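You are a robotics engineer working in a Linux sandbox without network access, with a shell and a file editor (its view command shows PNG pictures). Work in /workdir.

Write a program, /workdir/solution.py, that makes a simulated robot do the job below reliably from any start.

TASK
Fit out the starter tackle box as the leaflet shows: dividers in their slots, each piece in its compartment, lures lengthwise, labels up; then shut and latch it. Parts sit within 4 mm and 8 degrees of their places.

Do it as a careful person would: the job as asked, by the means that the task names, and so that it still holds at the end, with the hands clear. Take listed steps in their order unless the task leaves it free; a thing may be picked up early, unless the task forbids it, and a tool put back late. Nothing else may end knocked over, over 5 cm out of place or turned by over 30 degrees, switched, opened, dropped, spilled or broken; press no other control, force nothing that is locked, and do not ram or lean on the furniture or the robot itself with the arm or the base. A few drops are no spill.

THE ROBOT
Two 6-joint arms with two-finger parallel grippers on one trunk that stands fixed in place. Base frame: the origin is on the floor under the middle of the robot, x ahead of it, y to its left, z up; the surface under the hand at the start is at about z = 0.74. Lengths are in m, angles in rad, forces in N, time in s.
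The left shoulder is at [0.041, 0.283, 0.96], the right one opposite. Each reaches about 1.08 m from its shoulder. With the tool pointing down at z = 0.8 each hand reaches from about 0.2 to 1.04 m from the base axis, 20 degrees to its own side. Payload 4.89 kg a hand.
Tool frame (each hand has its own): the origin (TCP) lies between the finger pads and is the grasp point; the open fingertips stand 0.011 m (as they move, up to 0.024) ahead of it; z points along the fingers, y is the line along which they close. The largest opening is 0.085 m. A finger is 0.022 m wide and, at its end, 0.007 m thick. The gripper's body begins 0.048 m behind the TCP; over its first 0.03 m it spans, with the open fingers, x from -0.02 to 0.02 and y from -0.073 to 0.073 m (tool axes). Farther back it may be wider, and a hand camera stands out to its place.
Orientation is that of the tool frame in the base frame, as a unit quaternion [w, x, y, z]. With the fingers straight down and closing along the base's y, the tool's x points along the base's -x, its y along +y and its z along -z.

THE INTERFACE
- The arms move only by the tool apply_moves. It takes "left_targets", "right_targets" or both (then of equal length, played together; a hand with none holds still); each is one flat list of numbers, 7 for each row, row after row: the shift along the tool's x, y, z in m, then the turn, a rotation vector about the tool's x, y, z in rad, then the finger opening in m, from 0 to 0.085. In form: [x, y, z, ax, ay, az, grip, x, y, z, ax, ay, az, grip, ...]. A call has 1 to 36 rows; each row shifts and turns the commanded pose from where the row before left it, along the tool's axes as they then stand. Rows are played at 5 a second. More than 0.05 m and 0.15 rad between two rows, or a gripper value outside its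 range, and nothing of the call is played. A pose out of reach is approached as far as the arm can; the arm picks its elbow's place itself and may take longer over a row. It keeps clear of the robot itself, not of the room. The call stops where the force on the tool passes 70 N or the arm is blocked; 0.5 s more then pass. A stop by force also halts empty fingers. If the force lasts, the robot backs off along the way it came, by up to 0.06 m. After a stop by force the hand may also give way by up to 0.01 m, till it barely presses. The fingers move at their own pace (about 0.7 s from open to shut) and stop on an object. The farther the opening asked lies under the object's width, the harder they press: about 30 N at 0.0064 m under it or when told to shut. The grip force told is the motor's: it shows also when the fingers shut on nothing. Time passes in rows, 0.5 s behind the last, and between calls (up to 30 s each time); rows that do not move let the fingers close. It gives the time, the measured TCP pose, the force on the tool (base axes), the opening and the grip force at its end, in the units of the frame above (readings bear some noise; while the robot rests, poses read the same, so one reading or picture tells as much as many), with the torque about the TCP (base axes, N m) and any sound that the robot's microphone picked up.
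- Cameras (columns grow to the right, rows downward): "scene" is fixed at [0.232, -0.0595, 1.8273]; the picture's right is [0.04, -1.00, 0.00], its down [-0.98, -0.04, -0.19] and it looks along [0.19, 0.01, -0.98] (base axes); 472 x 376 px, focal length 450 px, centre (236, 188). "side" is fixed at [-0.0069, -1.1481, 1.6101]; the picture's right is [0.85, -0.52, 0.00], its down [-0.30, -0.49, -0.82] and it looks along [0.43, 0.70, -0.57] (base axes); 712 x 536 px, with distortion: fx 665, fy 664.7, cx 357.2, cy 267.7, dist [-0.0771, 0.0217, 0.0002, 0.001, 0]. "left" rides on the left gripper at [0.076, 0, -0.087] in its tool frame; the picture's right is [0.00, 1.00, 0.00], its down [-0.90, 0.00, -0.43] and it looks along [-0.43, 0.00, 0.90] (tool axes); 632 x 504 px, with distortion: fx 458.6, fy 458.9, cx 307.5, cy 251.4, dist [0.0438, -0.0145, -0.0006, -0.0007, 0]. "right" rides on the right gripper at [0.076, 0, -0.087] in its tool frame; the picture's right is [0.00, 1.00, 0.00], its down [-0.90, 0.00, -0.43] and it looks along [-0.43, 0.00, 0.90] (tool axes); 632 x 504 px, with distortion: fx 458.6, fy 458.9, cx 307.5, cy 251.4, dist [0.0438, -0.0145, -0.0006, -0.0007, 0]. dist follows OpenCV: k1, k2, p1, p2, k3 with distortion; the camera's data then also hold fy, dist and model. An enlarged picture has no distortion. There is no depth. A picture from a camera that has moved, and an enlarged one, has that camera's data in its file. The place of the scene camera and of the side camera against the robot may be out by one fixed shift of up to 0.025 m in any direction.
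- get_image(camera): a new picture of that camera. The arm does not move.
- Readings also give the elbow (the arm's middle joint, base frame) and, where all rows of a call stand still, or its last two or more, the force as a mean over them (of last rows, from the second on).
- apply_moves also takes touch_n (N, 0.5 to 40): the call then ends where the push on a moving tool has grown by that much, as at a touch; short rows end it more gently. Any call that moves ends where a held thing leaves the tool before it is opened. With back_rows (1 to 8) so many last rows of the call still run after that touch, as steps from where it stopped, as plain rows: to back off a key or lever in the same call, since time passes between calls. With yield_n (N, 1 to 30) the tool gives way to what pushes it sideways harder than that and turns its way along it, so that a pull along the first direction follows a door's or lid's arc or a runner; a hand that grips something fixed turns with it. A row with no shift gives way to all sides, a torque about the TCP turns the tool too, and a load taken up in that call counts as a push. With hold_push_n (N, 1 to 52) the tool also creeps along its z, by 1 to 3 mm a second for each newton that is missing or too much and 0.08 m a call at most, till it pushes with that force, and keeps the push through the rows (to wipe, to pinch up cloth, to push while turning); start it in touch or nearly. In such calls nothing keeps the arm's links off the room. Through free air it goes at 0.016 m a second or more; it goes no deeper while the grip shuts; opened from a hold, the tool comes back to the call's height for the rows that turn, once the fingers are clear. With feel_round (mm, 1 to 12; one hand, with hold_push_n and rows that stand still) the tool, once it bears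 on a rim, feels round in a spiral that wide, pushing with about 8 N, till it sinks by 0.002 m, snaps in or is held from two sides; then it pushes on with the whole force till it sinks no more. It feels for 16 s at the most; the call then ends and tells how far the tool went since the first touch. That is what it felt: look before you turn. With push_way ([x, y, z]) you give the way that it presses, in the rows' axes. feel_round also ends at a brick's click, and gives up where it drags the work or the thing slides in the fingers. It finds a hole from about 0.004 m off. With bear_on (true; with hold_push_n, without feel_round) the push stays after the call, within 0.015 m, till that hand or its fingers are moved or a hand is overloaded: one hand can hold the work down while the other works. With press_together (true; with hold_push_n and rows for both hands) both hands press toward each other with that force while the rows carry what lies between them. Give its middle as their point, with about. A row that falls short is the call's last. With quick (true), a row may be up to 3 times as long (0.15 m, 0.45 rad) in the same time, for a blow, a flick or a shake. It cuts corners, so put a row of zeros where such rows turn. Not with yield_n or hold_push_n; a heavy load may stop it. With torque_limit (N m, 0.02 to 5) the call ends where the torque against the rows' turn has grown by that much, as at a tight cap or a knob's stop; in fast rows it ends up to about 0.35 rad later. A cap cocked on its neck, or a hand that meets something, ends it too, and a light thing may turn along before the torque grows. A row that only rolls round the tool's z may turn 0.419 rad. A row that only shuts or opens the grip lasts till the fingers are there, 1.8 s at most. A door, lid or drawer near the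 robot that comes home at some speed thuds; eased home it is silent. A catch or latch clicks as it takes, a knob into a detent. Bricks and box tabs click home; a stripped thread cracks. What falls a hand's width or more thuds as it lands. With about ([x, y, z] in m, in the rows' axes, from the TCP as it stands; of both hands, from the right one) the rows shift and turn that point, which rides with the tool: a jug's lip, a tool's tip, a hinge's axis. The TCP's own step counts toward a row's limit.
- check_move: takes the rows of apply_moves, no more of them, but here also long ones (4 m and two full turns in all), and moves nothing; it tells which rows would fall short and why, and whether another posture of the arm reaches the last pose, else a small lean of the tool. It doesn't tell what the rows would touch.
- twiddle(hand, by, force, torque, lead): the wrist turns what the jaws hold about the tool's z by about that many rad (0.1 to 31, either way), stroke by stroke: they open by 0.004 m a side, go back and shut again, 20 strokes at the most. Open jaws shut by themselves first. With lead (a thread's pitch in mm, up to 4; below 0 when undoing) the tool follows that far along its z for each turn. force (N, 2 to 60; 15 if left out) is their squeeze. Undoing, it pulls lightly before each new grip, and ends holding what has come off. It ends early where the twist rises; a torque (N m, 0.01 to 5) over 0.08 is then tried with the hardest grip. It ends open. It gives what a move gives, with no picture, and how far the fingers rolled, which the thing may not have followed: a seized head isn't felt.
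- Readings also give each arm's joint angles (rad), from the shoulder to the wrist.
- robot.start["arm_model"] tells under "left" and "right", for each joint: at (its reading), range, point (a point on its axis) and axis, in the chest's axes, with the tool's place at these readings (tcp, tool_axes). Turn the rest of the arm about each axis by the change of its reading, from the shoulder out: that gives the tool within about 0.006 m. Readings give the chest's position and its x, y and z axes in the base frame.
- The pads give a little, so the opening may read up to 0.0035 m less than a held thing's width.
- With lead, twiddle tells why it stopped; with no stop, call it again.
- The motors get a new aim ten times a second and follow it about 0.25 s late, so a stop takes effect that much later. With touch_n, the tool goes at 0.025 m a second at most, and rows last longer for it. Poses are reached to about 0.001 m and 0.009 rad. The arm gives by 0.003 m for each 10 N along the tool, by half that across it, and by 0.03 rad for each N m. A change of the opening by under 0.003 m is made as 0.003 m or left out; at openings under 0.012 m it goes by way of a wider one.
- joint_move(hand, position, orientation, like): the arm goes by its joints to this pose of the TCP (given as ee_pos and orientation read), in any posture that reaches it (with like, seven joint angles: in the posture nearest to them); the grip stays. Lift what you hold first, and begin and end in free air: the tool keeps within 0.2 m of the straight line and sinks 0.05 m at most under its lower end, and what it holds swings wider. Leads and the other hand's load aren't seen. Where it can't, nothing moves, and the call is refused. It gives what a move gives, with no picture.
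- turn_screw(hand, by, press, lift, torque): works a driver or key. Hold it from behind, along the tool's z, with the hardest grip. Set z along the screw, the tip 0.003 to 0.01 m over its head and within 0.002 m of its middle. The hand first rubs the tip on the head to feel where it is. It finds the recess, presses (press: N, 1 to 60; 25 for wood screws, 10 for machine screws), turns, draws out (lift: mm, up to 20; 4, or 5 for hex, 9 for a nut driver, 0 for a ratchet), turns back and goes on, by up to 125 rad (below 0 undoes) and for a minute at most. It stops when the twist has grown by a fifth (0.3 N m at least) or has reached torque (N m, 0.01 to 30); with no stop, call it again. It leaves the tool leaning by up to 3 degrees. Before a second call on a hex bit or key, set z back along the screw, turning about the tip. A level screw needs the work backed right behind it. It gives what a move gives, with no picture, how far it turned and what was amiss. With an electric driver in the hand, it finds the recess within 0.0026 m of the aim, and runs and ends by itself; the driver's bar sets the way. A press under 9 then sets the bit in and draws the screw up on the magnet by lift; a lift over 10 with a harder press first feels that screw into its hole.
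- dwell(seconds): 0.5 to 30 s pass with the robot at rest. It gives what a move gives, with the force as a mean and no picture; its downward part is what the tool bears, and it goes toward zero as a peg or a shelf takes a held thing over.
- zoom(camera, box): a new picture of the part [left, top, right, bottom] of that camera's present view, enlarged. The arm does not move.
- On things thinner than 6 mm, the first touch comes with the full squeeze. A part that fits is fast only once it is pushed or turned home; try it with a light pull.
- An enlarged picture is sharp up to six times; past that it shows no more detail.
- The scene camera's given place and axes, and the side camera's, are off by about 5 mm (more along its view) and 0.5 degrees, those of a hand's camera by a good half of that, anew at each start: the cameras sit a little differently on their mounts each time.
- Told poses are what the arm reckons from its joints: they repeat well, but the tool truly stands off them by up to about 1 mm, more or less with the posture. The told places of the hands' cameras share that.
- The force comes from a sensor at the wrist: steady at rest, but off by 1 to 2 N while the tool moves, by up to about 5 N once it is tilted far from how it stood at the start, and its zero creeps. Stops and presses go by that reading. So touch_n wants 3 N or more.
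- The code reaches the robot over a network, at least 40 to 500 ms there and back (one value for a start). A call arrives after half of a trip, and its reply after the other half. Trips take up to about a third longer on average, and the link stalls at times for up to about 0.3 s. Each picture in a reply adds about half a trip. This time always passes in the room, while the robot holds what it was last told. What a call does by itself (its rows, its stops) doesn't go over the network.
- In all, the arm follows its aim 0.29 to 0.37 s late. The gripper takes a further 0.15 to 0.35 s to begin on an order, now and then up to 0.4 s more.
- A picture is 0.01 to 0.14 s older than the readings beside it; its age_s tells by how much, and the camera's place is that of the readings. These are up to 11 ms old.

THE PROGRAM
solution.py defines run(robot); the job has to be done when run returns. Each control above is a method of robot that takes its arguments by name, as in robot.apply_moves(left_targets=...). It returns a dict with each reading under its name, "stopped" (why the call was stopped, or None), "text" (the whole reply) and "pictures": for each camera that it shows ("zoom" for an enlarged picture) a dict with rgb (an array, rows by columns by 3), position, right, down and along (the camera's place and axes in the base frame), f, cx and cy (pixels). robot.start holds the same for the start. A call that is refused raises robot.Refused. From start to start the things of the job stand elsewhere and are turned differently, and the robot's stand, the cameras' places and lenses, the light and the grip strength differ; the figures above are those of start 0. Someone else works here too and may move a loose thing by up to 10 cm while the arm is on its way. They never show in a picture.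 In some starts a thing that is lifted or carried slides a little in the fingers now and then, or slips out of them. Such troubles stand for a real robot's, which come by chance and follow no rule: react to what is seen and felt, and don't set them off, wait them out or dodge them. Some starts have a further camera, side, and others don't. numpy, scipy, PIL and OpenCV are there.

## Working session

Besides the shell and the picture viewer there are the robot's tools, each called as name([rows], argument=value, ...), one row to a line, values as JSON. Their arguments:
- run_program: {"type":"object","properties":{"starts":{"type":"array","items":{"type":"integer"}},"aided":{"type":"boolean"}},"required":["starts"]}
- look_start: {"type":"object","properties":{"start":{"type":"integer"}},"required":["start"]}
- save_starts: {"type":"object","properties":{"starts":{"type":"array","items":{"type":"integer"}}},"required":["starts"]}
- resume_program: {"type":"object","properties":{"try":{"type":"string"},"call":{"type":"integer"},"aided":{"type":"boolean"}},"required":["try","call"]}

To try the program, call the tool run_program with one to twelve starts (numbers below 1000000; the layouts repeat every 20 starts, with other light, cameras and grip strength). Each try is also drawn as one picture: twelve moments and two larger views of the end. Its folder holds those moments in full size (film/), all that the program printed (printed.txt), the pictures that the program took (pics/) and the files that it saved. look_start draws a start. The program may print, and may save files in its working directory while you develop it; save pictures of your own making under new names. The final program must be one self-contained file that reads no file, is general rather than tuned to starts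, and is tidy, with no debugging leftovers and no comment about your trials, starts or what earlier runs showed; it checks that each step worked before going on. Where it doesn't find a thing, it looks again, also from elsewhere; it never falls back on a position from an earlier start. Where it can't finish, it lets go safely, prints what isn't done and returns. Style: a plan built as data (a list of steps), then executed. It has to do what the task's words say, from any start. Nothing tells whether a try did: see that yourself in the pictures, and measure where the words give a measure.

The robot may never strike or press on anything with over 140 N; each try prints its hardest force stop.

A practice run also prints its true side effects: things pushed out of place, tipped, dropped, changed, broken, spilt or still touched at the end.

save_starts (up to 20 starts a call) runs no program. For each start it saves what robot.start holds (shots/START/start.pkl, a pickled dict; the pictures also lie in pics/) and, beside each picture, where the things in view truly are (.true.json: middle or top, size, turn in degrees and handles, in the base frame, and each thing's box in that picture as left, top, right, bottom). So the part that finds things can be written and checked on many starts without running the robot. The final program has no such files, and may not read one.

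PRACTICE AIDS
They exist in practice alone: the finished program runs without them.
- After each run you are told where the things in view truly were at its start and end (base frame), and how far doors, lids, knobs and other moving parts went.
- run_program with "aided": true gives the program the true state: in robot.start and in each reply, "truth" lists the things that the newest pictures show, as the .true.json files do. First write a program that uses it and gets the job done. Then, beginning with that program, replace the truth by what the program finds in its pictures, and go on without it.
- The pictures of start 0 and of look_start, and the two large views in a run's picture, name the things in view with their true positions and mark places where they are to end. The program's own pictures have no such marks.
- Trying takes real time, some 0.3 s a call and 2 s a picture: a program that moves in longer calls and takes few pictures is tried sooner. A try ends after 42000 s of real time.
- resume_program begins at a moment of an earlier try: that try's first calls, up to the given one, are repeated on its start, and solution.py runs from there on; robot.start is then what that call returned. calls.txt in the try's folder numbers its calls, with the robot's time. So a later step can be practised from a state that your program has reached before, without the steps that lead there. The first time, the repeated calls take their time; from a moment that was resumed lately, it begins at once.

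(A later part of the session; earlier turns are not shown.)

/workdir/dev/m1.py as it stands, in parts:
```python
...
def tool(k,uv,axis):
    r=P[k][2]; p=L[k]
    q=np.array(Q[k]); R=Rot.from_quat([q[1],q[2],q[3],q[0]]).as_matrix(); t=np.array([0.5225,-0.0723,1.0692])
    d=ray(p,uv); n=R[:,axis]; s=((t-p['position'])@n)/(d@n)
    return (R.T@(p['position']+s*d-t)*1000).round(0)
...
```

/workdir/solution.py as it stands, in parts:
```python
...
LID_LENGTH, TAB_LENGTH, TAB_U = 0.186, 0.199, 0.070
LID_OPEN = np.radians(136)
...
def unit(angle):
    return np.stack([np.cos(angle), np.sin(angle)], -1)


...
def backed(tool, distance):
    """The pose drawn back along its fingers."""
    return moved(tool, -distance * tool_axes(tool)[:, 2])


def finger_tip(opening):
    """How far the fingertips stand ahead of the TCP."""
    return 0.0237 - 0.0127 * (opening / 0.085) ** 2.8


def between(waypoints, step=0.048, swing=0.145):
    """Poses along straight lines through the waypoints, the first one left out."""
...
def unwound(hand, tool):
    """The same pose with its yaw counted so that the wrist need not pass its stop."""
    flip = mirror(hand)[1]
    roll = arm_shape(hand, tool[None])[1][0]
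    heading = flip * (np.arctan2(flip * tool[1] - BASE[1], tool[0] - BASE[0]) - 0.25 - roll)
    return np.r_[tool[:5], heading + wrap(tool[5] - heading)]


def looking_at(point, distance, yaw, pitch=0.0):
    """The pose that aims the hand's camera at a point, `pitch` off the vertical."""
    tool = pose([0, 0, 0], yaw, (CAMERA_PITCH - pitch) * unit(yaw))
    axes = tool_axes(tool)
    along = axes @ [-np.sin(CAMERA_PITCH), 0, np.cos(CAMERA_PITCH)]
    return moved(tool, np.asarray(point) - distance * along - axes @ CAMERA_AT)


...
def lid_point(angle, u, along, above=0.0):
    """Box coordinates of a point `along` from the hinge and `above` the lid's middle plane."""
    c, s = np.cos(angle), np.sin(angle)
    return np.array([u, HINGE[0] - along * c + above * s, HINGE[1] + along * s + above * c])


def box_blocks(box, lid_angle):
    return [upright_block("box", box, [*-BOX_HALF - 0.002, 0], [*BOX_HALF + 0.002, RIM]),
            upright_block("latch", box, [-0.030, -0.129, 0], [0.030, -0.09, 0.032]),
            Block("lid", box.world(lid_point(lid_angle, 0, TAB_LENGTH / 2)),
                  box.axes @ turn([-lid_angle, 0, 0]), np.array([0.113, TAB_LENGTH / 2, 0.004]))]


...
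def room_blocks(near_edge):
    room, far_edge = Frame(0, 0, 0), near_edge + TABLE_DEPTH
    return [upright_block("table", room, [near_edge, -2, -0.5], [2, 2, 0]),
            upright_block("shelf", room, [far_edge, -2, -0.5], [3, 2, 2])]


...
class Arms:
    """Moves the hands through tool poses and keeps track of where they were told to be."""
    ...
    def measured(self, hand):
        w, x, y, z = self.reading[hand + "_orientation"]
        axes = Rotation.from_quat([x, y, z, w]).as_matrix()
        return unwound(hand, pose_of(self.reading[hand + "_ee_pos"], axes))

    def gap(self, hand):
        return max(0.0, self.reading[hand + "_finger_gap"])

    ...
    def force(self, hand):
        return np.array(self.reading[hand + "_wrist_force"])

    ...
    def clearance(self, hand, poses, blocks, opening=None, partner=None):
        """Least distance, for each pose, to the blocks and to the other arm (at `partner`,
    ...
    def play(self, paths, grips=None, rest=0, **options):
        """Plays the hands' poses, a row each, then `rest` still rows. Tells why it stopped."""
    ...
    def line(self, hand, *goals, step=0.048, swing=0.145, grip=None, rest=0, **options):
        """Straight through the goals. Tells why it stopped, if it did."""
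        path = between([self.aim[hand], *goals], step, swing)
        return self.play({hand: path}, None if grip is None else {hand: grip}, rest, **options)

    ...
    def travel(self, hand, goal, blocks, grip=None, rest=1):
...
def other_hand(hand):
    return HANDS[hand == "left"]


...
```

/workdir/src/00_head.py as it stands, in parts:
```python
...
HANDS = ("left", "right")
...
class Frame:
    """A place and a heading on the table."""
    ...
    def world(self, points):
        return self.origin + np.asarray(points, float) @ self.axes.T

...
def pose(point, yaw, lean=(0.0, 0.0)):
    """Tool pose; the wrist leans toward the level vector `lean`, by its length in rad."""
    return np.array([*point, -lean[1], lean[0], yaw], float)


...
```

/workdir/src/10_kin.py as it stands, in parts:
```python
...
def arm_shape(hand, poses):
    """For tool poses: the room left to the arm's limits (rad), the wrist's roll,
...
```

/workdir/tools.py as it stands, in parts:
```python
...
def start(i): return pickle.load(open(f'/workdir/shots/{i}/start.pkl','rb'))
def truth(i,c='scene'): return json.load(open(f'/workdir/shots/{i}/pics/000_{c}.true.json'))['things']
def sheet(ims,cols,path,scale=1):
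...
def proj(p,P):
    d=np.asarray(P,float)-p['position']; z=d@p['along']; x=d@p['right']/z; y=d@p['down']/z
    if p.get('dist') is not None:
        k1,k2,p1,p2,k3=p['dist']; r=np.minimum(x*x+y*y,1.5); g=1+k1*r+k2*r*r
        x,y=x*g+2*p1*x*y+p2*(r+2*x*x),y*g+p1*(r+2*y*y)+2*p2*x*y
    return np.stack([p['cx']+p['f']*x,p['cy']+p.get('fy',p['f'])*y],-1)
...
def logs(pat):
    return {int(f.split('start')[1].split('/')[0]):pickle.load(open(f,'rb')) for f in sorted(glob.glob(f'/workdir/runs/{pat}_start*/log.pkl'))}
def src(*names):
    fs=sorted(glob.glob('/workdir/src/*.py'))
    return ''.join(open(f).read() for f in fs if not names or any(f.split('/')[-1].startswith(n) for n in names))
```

View /workdir/start0/pics/000_side.png

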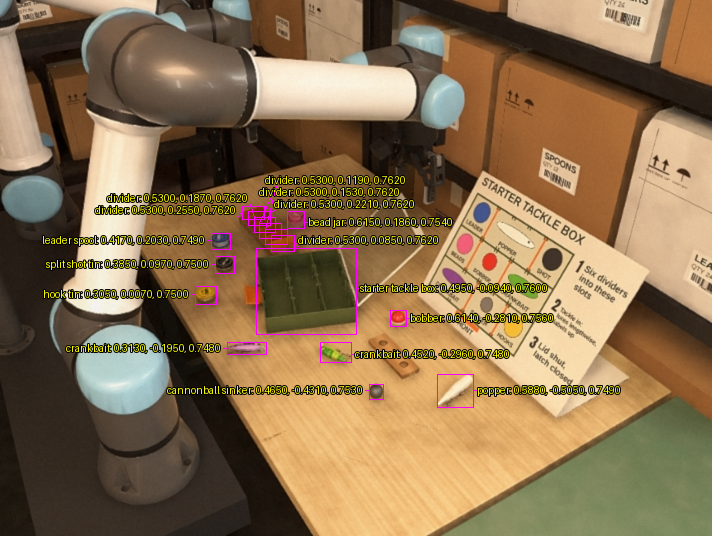

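```bash
cd /workdir && ls -t v | head -40; python3 - <<'E'
import tools; exec(tools.src())
np.set_printoptions(precision=3,suppress=True,linewidth=170)
for s in range(20):
    T=tools.truth(s); b=[t for t in T if 'box' in t['name']][0]; box=Frame(*b['centre'][:2],np.radians(b['yaw']))
    out=[]
    for h in HANDS:
        P=np.array([pose(box.world([u,v,.03]),0) for u in(-.081,.081) for v in(-.06,.06)])
        best=np.max([arm_shape(h,P+[0,0,0,0,0,y])[0] for y in (0,2,4)],0)
        out.append(best.min())
    print(s,box.xy,b['yaw'],np.array(out),len(T))
E
```

```text
a.png
c.png
b.png
0 [ 0.495 -0.094] -110.0 [0.65  0.427] 16
1 [ 0.661 -0.011] 4.0 [0.625 0.65 ] 16
2 [ 0.63  -0.043] 149.0 [0.65 0.65] 16
3 [ 0.584 -0.101] -139.0 [0.65 0.65] 16
4 [ 0.493 -0.057] -179.0 [0.65  0.486] 16
5 [ 0.642 -0.098] -12.0 [0.377 0.65 ] 16
6 [ 0.516 -0.012] 17.0 [0.65  0.626] 16
7 [ 0.582 -0.009] -49.0 [0.65 0.65] 16
8 [0.436 0.058] -106.0 [0.399 0.619] 16
9 [ 0.553 -0.103] 63.0 [0.65  0.548] 16
10 [0.54  0.023] -167.0 [0.65 0.65] 16
11 [ 0.67  -0.047] -108.0 [0.547 0.65 ] 16
12 [ 0.549 -0.091] 79.0 [0.65  0.559] 16
13 [ 0.711 -0.04 ] -49.0 [0.284 0.65 ] 16
14 [ 0.554 -0.03 ] -13.0 [0.65 0.65] 16
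15 [ 0.741 -0.045] 2.0 [-0.3    0.394] 16
16 [ 0.557 -0.078] 35.0 [0.65 0.65] 16
17 [0.539 0.009] 147.0 [0.65 0.65] 16
18 [ 0.554 -0.144] -114.0 [0.629 0.488] 16
19 [ 0.677 -0.099] -21.0 [0.17 0.65] 16
```

```bash
cd /workdir && cat > dev/l1.py <<'E'
import pickle
from PIL import Image
np.set_printoptions(precision=3,suppress=True,linewidth=170)
def fork_pose(box,angle,side,flip,limits=(-.78,.5)):
    lean=np.clip(angle-np.pi/2,*limits)
    t=pose(box.world(lid_point(angle,side*TAB_U,TAB_LENGTH-.006)),box.yaw+flip*np.pi,lean*unit(box.yaw+np.pi/2))
    return backed(t,finger_tip(.02)-.007)
def run(robot):
    A=Arms(robot); log=[]
    def shot(n,h):
        r=robot.get_image(camera=h); p=r['pictures'][h]
        log.append(dict(name=n,hand=h,pic=p,truth=r['truth'],tool=A.measured(h),gap=A.gap(h)))
        b=[t for t in r['truth'] if 'box' in t['name']]
        print(n,b and (b[0]['centre'],b[0]['yaw']))
        return Frame(*b[0]['centre'][:2],np.radians(b[0]['yaw'])) if b else None
    b=[t for t in robot.start['truth'] if 'box' in t['name']][0]
    box=Frame(*b['centre'][:2],np.radians(b['yaw']))
    room=room_blocks(.24)
    blocks=box_blocks(box,LID_OPEN)+room
    park={'left':pose([.42,.45,1.1],0),'right':pose([.42,-.45,1.1],0)}
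    for h in HANDS: A.travel(h,park[h],blocks)
    angles=np.radians(np.r_[np.arange(136,15,-6),12,9,6,4,2,.5])
    best=None
    for h,side,flip in product(HANDS,(-1,1),(0,1)):
        P=np.array([fork_pose(box,a,side,flip) for a in angles]); P[:,5]=unwound(h,P[0])[5]
        c=A.clearance(h,P,room,.02).min(); r=arm_shape(h,P)[0].min()
        print(h,side,flip,'%.3f %.2f'%(c,r))
        if c>0 and (best is None or r>best[0]): best=(r,h,P)
    _,h,P=best; o=other_hand(h)
    A.travel(h,backed(P[0],.05),blocks,grip=.02,rest=2); shot('pre',h)
    print(A.line(h,P[0],touch_n=4,rest=1),A.force(h)); shot('fork',h)
    for seg in np.array_split(P[1:],5):
        print(A.line(h,*seg,step=.03),A.force(h),A.reading['text'][-150:] if 'sound' in A.reading['text'] else ''); shot('swing',h)
    print(A.line(h,backed(A.aim[h],.04),step=.01),A.force(h)); box=shot('out',h)
    print(A.reading['text'])
    pickle.dump(log,open('log.pkl','wb'))
E
cat src/*.py dev/l1.py > solution.py
```

```text
(no output)
```

run_program(starts=[1], aided=true)

```text
start 1: the program crashed; ended at 5 s after 2 calls; force stops 0; side effects: none; picture: runs/009_start1/film.png
truly, at the start (base frame, m): starter tackle box middle [0.661, -0.011, 0.76], turned 4.0 degrees; divider middle [0.554, 0.315, 0.762], turned -58.0 degrees; divider middle [0.572, 0.286, 0.762], turned -58.0 degrees; divider middle [0.59, 0.257, 0.762], turned -58.0 degrees; divider middle [0.608, 0.228, 0.762], turned -58.0 degrees; divider middle [0.626, 0.2, 0.762], turned -58.0 degrees; divider middle [0.644, 0.171, 0.762], turned -58.0 degrees; leader spool middle [0.5, 0.012, 0.749], turned 80.0 degrees; popper middle [0.391, -0.331, 0.749], turned 132.0 degrees; split shot tin middle [0.377, 0.074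, 0.75], turned -130.0 degrees; bead jar middle [0.322, 0.194, 0.754], turned 3.0 degrees; bobber middle [0.624, -0.285, 0.756], turned 32.0 degrees; crankbait middle [0.394, -0.024, 0.748], turned 174.0 degrees; crankbait middle [0.492, -0.069, 0.748], turned -112.0 degrees; cannonball sinker middle [0.528, -0.388, 0.753], turned 5.0 degrees; hook tin middle [0.427, 0.2, 0.75], turned 143.0 degrees
truly, at the end (base frame, m): starter tackle box middle [0.661, -0.011, 0.76], turned 4.0 degrees; divider middle [0.554, 0.315, 0.762], turned -58.0 degrees; divider middle [0.572, 0.286, 0.762], turned -58.0 degrees; divider middle [0.59, 0.257, 0.762], turned -58.0 degrees; divider middle [0.608, 0.228, 0.762], turned -58.0 degrees; divider middle [0.626, 0.2, 0.762], turned -58.0 degrees; divider middle [0.644, 0.171, 0.762], turned -58.0 degrees; leader spool middle [0.5, 0.012, 0.749], turned 80.0 degrees; popper middle [0.391, -0.331, 0.749], turned 132.0 degrees; split shot tin middle [0.377, 0.074, 0.75], turned -130.0 degrees; bead jar middle [0.322, 0.194, 0.754], turned 3.0 degrees; bobber middle [0.624, -0.285, 0.756], turned 32.0 degrees; crankbait middle [0.394, -0.024, 0.748], turned 174.0 degrees; crankbait middle [0.492, -0.069, 0.748], turned -112.0 degrees; cannonball sinker middle [0.528, -0.388, 0.753], turned 5.0 degrees; hook tin middle [0.427, 0.2, 0.75], turned 143.0 degrees
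left -1 0 -0.400 -0.30
left -1 1 -0.400 -0.30
left 1 0 -0.400 -0.30
left 1 1 -0.400 -0.30
right -1 0 -0.400 -0.30
right -1 1 -0.400 -0.30
right 1 0 -0.400 -0.30
right 1 1 -0.400 -0.30
Traceback (most recent call last):
  File "solution.py", line 619, in run
    _,h,P=best; o=other_hand(h)
    ^^^^^
TypeError: cannot unpack non-iterable NoneType object
```

```bash
cd /workdir && cat > dev/t_fork.py <<'E'
import sys; sys.path.insert(0,'/workdir')
import tools; exec(tools.src())
np.set_printoptions(precision=3,suppress=True,linewidth=170)
class R: start=tools.start(0)
A=Arms(R); A.aim={'left':pose([.42,.45,1.1],0),'right':pose([.42,-.45,1.1],0)}
def fork_pose(box,angle,side,flip,limits):
    lean=np.clip(angle-np.pi/2,*limits)
    t=pose(box.world(lid_point(angle,side*TAB_U,TAB_LENGTH-.006)),box.yaw+flip*np.pi,lean*unit(box.yaw+np.pi/2))
    return backed(t,finger_tip(.02)-.007)
angles=np.radians(np.arange(136,-1,-17))
def options(box,edge):
    room=room_blocks(edge); out=[]
    for hi,lo in [(.3,-.78),(0,-.78),(0,-.65),(-.15,-.65),(-.15,-.5),(-.3,-.4)]:
        n=''
        for h,side,flip in product(HANDS,(-1,1),(0,1)):
            P=np.array([fork_pose(box,a,side,flip,(lo,hi)) for a in angles]); P[:,5]=unwound(h,P[0])[5]
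            if A.clearance(h,P,room,.02).min()>0.003: n+=h[0]
        out.append(n)
    return out
for s in range(20):
    T=tools.truth(s); b=[t for t in T if 'box' in t['name']][0]; box=Frame(*b['centre'][:2],np.radians(b['yaw']))
    print(s,box.xy,b['yaw'],options(box,.4))
for x in(.43,.55,.68,.75):
  for y in (-.13,.05):
    print(x,y,[next((k for k,o in enumerate(options(Frame(x,y,np.radians(a)),.4)) if o),'-') for a in range(-180,180,20)])
E
python3 dev/t_fork.py
```

```text
0 [ 0.495 -0.094] -110.0 ['rr', 'llrr', 'llrrrr', 'llllrrrr', 'llllrrrr', 'llllrrrr']
1 [ 0.661 -0.011] 4.0 ['r', 'r', 'llr', 'llr', 'llr', 'llrr']
2 [ 0.63  -0.043] 149.0 ['l', 'll', 'll', 'll', 'llrr', 'llrrrr']
3 [ 0.584 -0.101] -139.0 ['rr', 'rr', 'rr', 'rr', 'rr', 'llrr']
4 [ 0.493 -0.057] -179.0 ['rr', 'lllrr', 'llllrr', 'llllrr', 'llllrr', 'llllrr']
5 [ 0.642 -0.098] -12.0 ['r', 'rr', 'lrr', 'lrr', 'lrrr', 'lrrr']
6 [ 0.516 -0.012] 17.0 ['llrr', 'llrr', 'llllrr', 'llllrr', 'llllrr', 'llllrr']
7 [ 0.582 -0.009] -49.0 ['ll', 'll', 'll', 'llrrrr', 'llrrrr', 'llrrrr']
8 [0.436 0.058] -106.0 ['', '', 'rr', 'rr', 'llrr', 'llllrrrr']
9 [ 0.553 -0.103] 63.0 ['rrrr', 'rrrr', 'rrrr', 'rrrr', 'rrrr', 'llrrrr']
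10 [0.54  0.023] -167.0 ['llrr', 'llllrr', 'llllrr', 'llllrr', 'llllrr', 'llllrr']
11 [ 0.67  -0.047] -108.0 ['', 'rr', 'rr', 'rr', 'rr', 'rrrr']
12 [ 0.549 -0.091] 79.0 ['rrrr', 'rrrr', 'rrrr', 'rrrr', 'llrrrr', 'llrrrr']
13 [ 0.711 -0.04 ] -49.0 ['l', 'l', 'l', 'l', 'l', 'l']
14 [ 0.554 -0.03 ] -13.0 ['llrr', 'llrrrr', 'llrrrr', 'llrrrr', 'llrrrr', 'llrrrr']
15 [ 0.741 -0.045] 2.0 ['', 'r', 'r', 'r', 'r', 'r']
16 [ 0.557 -0.078] 35.0 ['rr', 'rr', 'rr', 'rr', 'rr', 'llrr']
17 [0.539 0.009] 147.0 ['ll', 'll', 'llrr', 'llrr', 'llrrrr', 'llrrrr']
18 [ 0.554 -0.144] -114.0 ['rrrr', 'rrrr', 'rrrr', 'rrrr', 'rrrr', 'llrrrr']
19 [ 0.677 -0.099] -21.0 ['l', 'lrr', 'lrr', 'lrrrr', 'lrrrr', 'lrrrr']
0.43 -0.13 [0, 0, 0, 0, 4, 5, 4, 0, 0, 0, 0, 0, 1, '-', '-', 1, 0, 0]
0.43 0.05 [0, 0, 0, 2, 4, 4, 0, 0, 0, 0, 0, 0, 1, '-', '-', 1, 0, 0]
0.55 -0.13 [0, 0, 0, 0, 0, 0, 0, 0, 0, 0, 0, 0, 0, 0, 0, 0, 0, 0]
0.55 0.05 [0, 0, 0, 0, 0, 0, 0, 0, 0, 0, 0, 0, 0, 0, 0, 0, 0, 0]
0.68 -0.13 [0, 0, 0, 0, 1, 3, 1, 0, 1, 0, 0, 0, 0, 2, 4, 2, 1, 0]
0.68 0.05 [0, 0, 0, 1, 3, 1, 0, 0, 0, 0, 0, 0, 0, 5, 4, 0, 0, 0]
0.75 -0.13 [0, 0, 0, 1, 3, 5, 5, 0, 1, 0, 0, 0, 2, 5, '-', '-', 0, 4]
0.75 0.05 [1, 0, 0, 3, '-', 5, 1, 0, 0, 0, 1, 0, 4, '-', '-', 2, 0, 0]
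```

```bash
cd /workdir && sed -i 's/limits=(-.78,.5)/limits=(-.78,0)/' dev/l1.py && cat src/*.py dev/l1.py > solution.py
```

```text
(no output)
```

run_program(starts=[1], aided=true)

```text
start 1: the program ran to its end; ended at 29 s after 18 calls; force stops 0; side effects: none; picture: runs/010_start1/film.png
truly, at the start (base frame, m): starter tackle box middle [0.661, -0.011, 0.76], turned 4.0 degrees; divider middle [0.554, 0.315, 0.762], turned -58.0 degrees; divider middle [0.572, 0.286, 0.762], turned -58.0 degrees; divider middle [0.59, 0.257, 0.762], turned -58.0 degrees; divider middle [0.608, 0.228, 0.762], turned -58.0 degrees; divider middle [0.626, 0.2, 0.762], turned -58.0 degrees; divider middle [0.644, 0.171, 0.762], turned -58.0 degrees; leader spool middle [0.5, 0.012, 0.749], turned 80.0 degrees; popper middle [0.391, -0.331, 0.749], turned 132.0 degrees; split shot tin middle [0.377, 0.074, 0.75], turned -130.0 degrees; bead jar middle [0.322, 0.194, 0.754], turned 3.0 degrees; bobber middle [0.624, -0.285, 0.756], turned 32.0 degrees; crankbait middle [0.394, -0.024, 0.748], turned 174.0 degrees; crankbait middle [0.492, -0.069, 0.748], turned -112.0 degrees; cannonball sinker middle [0.528, -0.388, 0.753], turned 5.0 degrees; hook tin middle [0.427, 0.2, 0.75], turned 143.0 degrees
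truly, at the end (base frame, m): starter tackle box middle [0.661, -0.012, 0.76], turned 4.0 degrees; divider middle [0.554, 0.315, 0.762], turned -58.0 degrees; divider middle [0.572, 0.286, 0.762], turned -58.0 degrees; divider middle [0.59, 0.257, 0.762], turned -58.0 degrees; divider middle [0.608, 0.228, 0.762], turned -58.0 degrees; divider middle [0.626, 0.2, 0.762], turned -58.0 degrees; divider middle [0.644, 0.171, 0.762], turned -58.0 degrees; leader spool middle [0.5, 0.012, 0.749], turned 80.0 degrees; popper middle [0.391, -0.331, 0.749], turned 132.0 degrees; split shot tin middle [0.377, 0.074, 0.75], turned -130.0 degrees; bead jar middle [0.322, 0.194, 0.754], turned 3.0 degrees; bobber middle [0.624, -0.285, 0.756], turned 32.0 degrees; crankbait middle [0.394, -0.024, 0.748], turned 174.0 degrees; crankbait middle [0.492, -0.069, 0.748], turned -112.0 degrees; cannonball sinker middle [0.528, -0.388, 0.753], turned 5.0 degrees; hook tin middle [0.427, 0.2, 0.75], turned 143.0 degrees
left -1 0 -0.400 -0.30
left -1 1 -0.400 -0.30
left 1 0 -0.400 -0.30
left 1 1 -0.400 -0.30
right -1 0 0.028 0.36
right -1 1 -0.280 -0.18
right 1 0 -0.400 -0.30
right 1 1 -0.400 -0.30
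pre ([0.661, -0.011, 0.76], 4.0)
None [-0.4  0.2  0.4]
fork ([0.661, -0.011, 0.76], 4.0)
None [-0.2  0.2 -0.1] 
swing ([0.661, -0.012, 0.76], 4.0)
None [0.5 0.9 0.5] 
swing ([0.661, -0.012, 0.76], 4.0)
None [1.3 1.  0.5] 
swing ([0.661, -0.012, 0.76], 4.0)
None [1.4 1.3 1.6] 
swing ([0.661, -0.012, 0.76], 4.0)
None [1.  0.9 0.8] 
swing ([0.661, -0.012, 0.76], 4.0)
None [0.9 1.5 0.2]
out ([0.661, -0.012, 0.76], 4.0)
time: 28.2
left_ee_pos: [0.4195, 0.4495, 1.0996]
left_orientation: [0.0, 0.0, 1.0, 0.0]
left_wrist_force: [0.2, -0.4, -0.2]
left_moment: [0.06, 0.01, 0.0]
left_finger_gap: 0.0852
left_finger_force: 0.0
left_joint angles: [-0.463, -0.379, 0.0, 1.983, 1.606, 1.571, -0.463]
left_elbow: [-0.0769, 0.344, 1.3551]
right_ee_pos: [0.601, -0.1548, 0.8238]
right_orientation: [-0.012, -0.032, 0.924, 0.38]
right_wrist_force: [0.9, 1.5, 0.2]
right_moment: [-0.1, 0.17, 0.08]
right_finger_gap: 0.0199
right_finger_force: 0.0
right_joint angles: [-0.07, 0.531, 0.0, 1.984, 2.379, 0.799, -0.195]
right_elbow: [0.2749, -0.428, 1.3269]
right joints allow a turn about the tool's z of: [3.142, -2.793]
chest position: [-0.0001, -0.0001, 0.9601]
chest axes: [[1.0, 0.0, 0.0], [0.0, 1.0, 0.0], [0.0, 0.0, 1.0]]
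```

```bash
cd /workdir && python3 - <<'E'
import tools
L=tools.logs('010')[1]
tools.sheet([e['pic']['rgb'] for e in L],4,'v/a.png',.6)
E
cat runs/010_start1/calls.txt | cut -c1-200 | tail -8; ls runs/010_start1
```

```text
11 20.8 s apply_moves
12 21.1 s get_image
13 23.3 s apply_moves
14 23.7 s get_image
15 25.9 s apply_moves
16 26.2 s get_image
17 28.2 s apply_moves
18 28.5 s get_image
calls.txt
film
film.png
log.pkl
pics
printed.txt
solution.py
```

View /workdir/v/a.png

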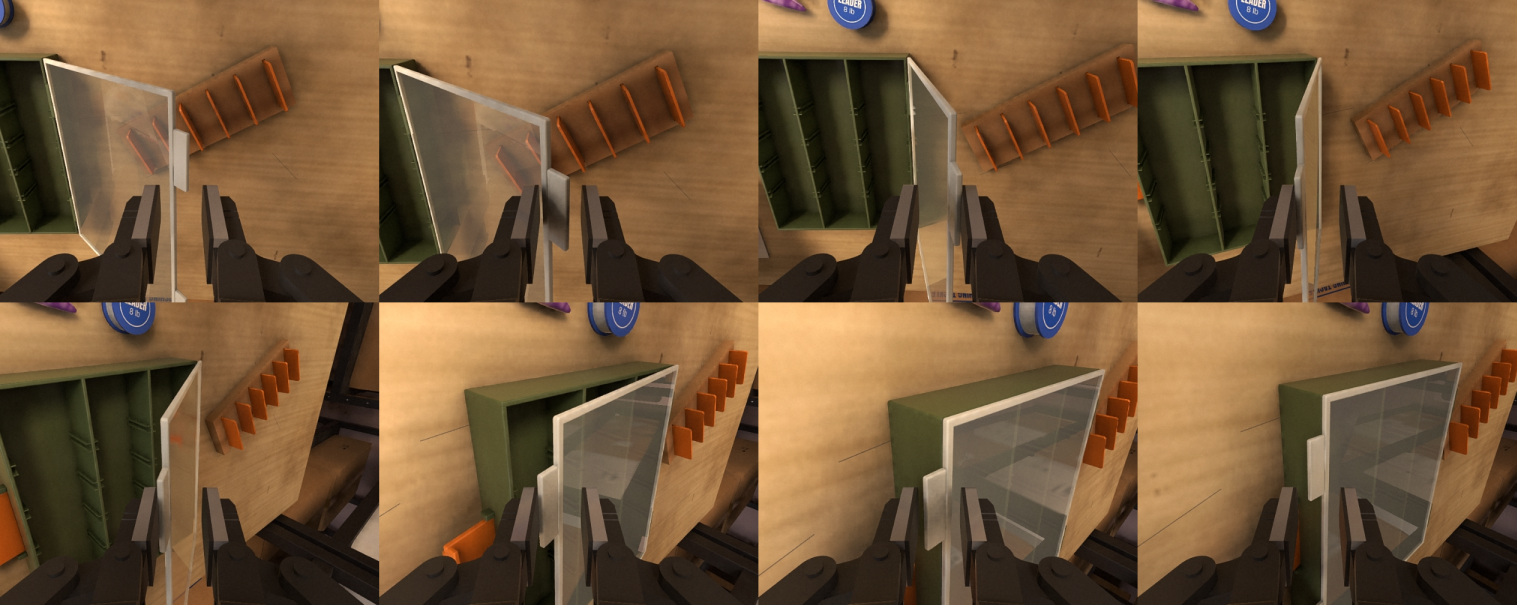

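```bash
cd /workdir && cat > dev/x.py <<'E'
import pickle
from PIL import Image
np.set_printoptions(precision=3,suppress=True,linewidth=170)
class X:
    def __init__(s,robot):
        s.robot=robot; s.A=Arms(robot) ; s.log=[]
    def shot(s,n,h,zoom=None):
        r=s.robot.get_image(camera=h) if zoom is None else s.robot.zoom(camera=h,box=zoom); p=list(r['pictures'].values())[0]
        s.log.append(dict(name=n,hand=h,pic=p,truth=r.get('truth'),tool=s.A.measured(h) if h in HANDS else None,gap=s.A.gap(h) if h in HANDS else None))
        pickle.dump(s.log,open('log.pkl','wb'))
        b=[t for t in r.get('truth',[]) if 'box' in t['name']]
        print(n,b and (b[0]['centre'],b[0]['yaw']))
        return Frame(*b[0]['centre'][:2],np.radians(b[0]['yaw'])) if b else None
    def snd(s): return [l for l in s.A.reading['text'].split('\n') if not l.startswith(('left','right','chest','time'))]
E
cat > dev/l2.py <<'E'
def run(robot):
    x=X(robot); A=x.A; box=Frame(.661,-.0117,np.radians(4)); blocks=box_blocks(box,0)+room_blocks(.24)
    h='right'
    A.travel(h,looking_at(box.world([0,-.11,.025]),.17,box.yaw,1.1),blocks,rest=2,grip=.085); x.shot('side',h); x.shot('side',h,[208,172,408,332])
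    A.travel(h,looking_at(box.world([0,-.11,.025]),.17,box.yaw+np.pi/2,.9),blocks,rest=2); x.shot('front',h); x.shot('front',h,[178,152,438,352])
E
cat src/*.py dev/x.py dev/l2.py > solution.py
```

```text
(no output)
```

resume_program(try="010_start1", call=17, aided=true)

```text
start 1: the program ran to its end; ended at 38 s after 6 calls; force stops 0; side effects: kit leaflet is still touched; picture: runs/011_start1/film.png
truly, at the start (base frame, m): starter tackle box middle [0.661, -0.011, 0.76], turned 4.0 degrees; divider middle [0.554, 0.315, 0.762], turned -58.0 degrees; divider middle [0.572, 0.286, 0.762], turned -58.0 degrees; divider middle [0.59, 0.257, 0.762], turned -58.0 degrees; divider middle [0.608, 0.228, 0.762], turned -58.0 degrees; divider middle [0.626, 0.2, 0.762], turned -58.0 degrees; divider middle [0.644, 0.171, 0.762], turned -58.0 degrees; leader spool middle [0.5, 0.012, 0.749], turned 80.0 degrees; popper middle [0.391, -0.331, 0.749], turned 132.0 degrees; split shot tin middle [0.377, 0.074, 0.75], turned -130.0 degrees; bead jar middle [0.322, 0.194, 0.754], turned 3.0 degrees; bobber middle [0.624, -0.285, 0.756], turned 32.0 degrees; crankbait middle [0.394, -0.024, 0.748], turned 174.0 degrees; crankbait middle [0.492, -0.069, 0.748], turned -112.0 degrees; cannonball sinker middle [0.528, -0.388, 0.753], turned 5.0 degrees; hook tin middle [0.427, 0.2, 0.75], turned 143.0 degrees
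truly, at the end (base frame, m): starter tackle box middle [0.661, -0.012, 0.76], turned 4.0 degrees; divider middle [0.554, 0.315, 0.762], turned -58.0 degrees; divider middle [0.572, 0.286, 0.762], turned -58.0 degrees; divider middle [0.59, 0.257, 0.762], turned -58.0 degrees; divider middle [0.608, 0.228, 0.762], turned -58.0 degrees; divider middle [0.626, 0.2, 0.762], turned -58.0 degrees; divider middle [0.644, 0.171, 0.762], turned -58.0 degrees; leader spool middle [0.5, 0.012, 0.749], turned 80.0 degrees; popper middle [0.391, -0.331, 0.749], turned 132.0 degrees; split shot tin middle [0.377, 0.074, 0.75], turned -130.0 degrees; bead jar middle [0.322, 0.194, 0.754], turned 3.0 degrees; bobber middle [0.624, -0.285, 0.756], turned 32.0 degrees; crankbait middle [0.394, -0.024, 0.748], turned 174.0 degrees; crankbait middle [0.492, -0.069, 0.748], turned -112.0 degrees; cannonball sinker middle [0.528, -0.388, 0.753], turned 5.0 degrees; hook tin middle [0.427, 0.2, 0.75], turned 143.0 degrees
side ([0.661, -0.012, 0.76], 4.0)
side ([0.661, -0.012, 0.76], 4.0)
front ([0.661, -0.012, 0.76], 4.0)
front ([0.661, -0.012, 0.76], 4.0)
```

```bash
cd /workdir && python3 - <<'E'
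import tools
exec(tools.src())
L=tools.logs('011')[1]
box=Frame(.661,-.0117,np.radians(4))
ims=[e['pic']['rgb'].copy() for e in L]
for k in (1,):
  p=L[k]['pic']
  for v in np.arange(-.14,-.08,.01):
    for z in np.arange(0,.051,.01):
        u=tools.proj(p,box.world([-.029,v,z])); cv2.circle(ims[k],tuple(u.astype(int)),2,(0,255,255) if abs(v+.1)>1e-6 else (255,0,255),-1)
tools.sheet(ims,2,'v/a.png')
E
```

```text
(no output)
```

View /workdir/v/a.png

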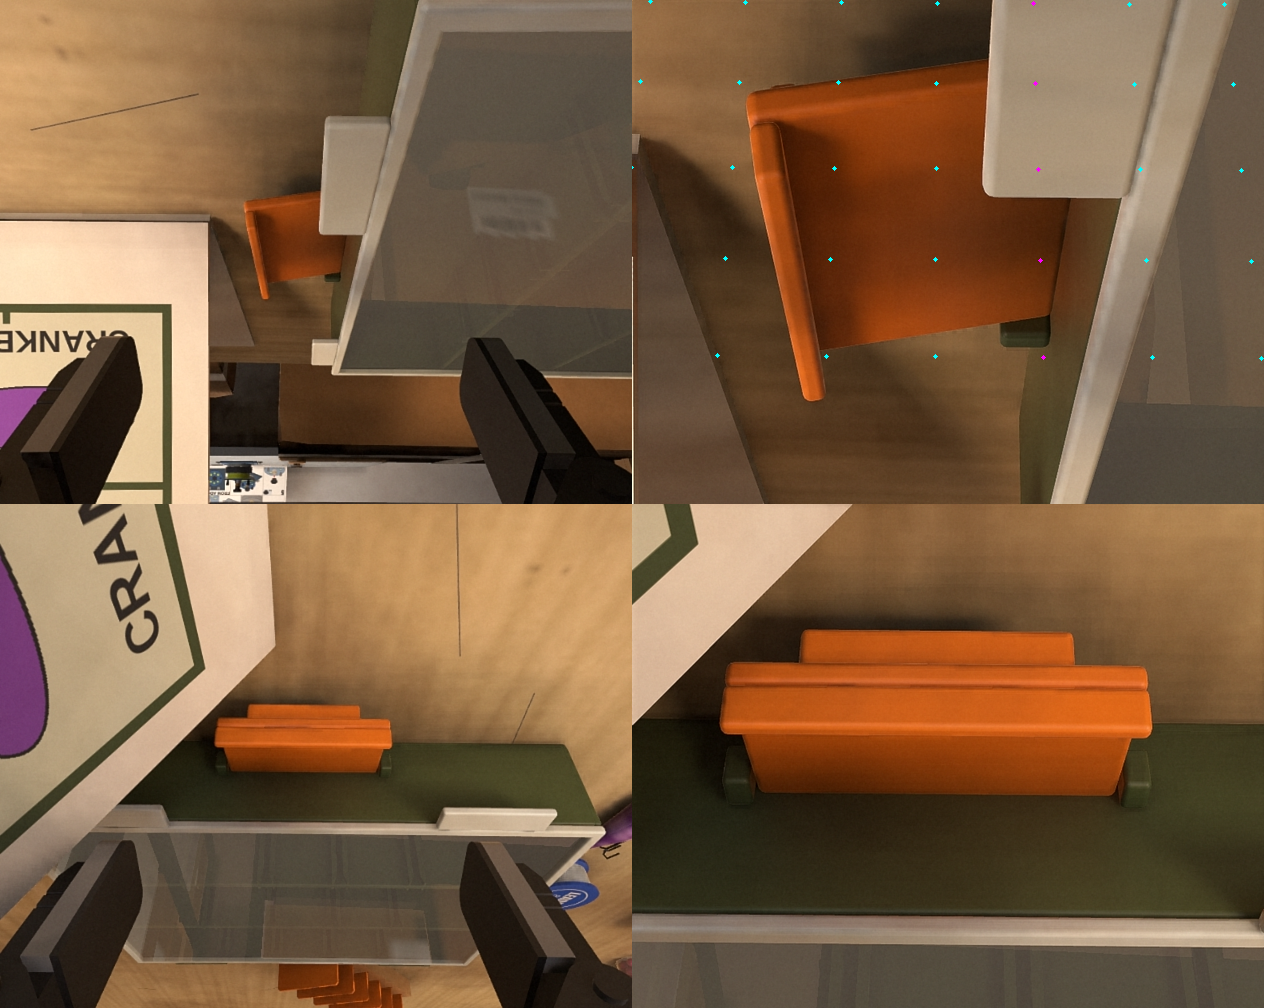

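```bash
cd /workdir
cat > dev/c2.py <<'E'
import pickle
def run(robot):
    A=Arms(robot); log=[]
    for (x,yl,yr,z,lean) in [(.44,.36,-.40,1.2,.33),(.6,.36,-.40,1.2,.15),(.6,.12,-.17,1.2,.15),(.44,.12,-.17,1.2,.33)]:
        g={'left':pose([x,yl,z],0,(lean,0)),'right':pose([x,yr,z],0,(lean,0))}
        A.play({h:between([A.aim[h],np.r_[A.aim[h][:2],z,A.aim[h][3:]],g[h]]) for h in HANDS},rest=1)
        for h in HANDS:
            r=robot.get_image(camera=h)
            log.append(dict(name='survey',hand=h,pic=r['pictures'][h],truth=r['truth'],tool=A.measured(h),gap=A.gap(h)))
    pickle.dump(log,open('log.pkl','wb'))
E
cat src/*.py dev/c2.py > solution.py
```

```text
(no output)
```

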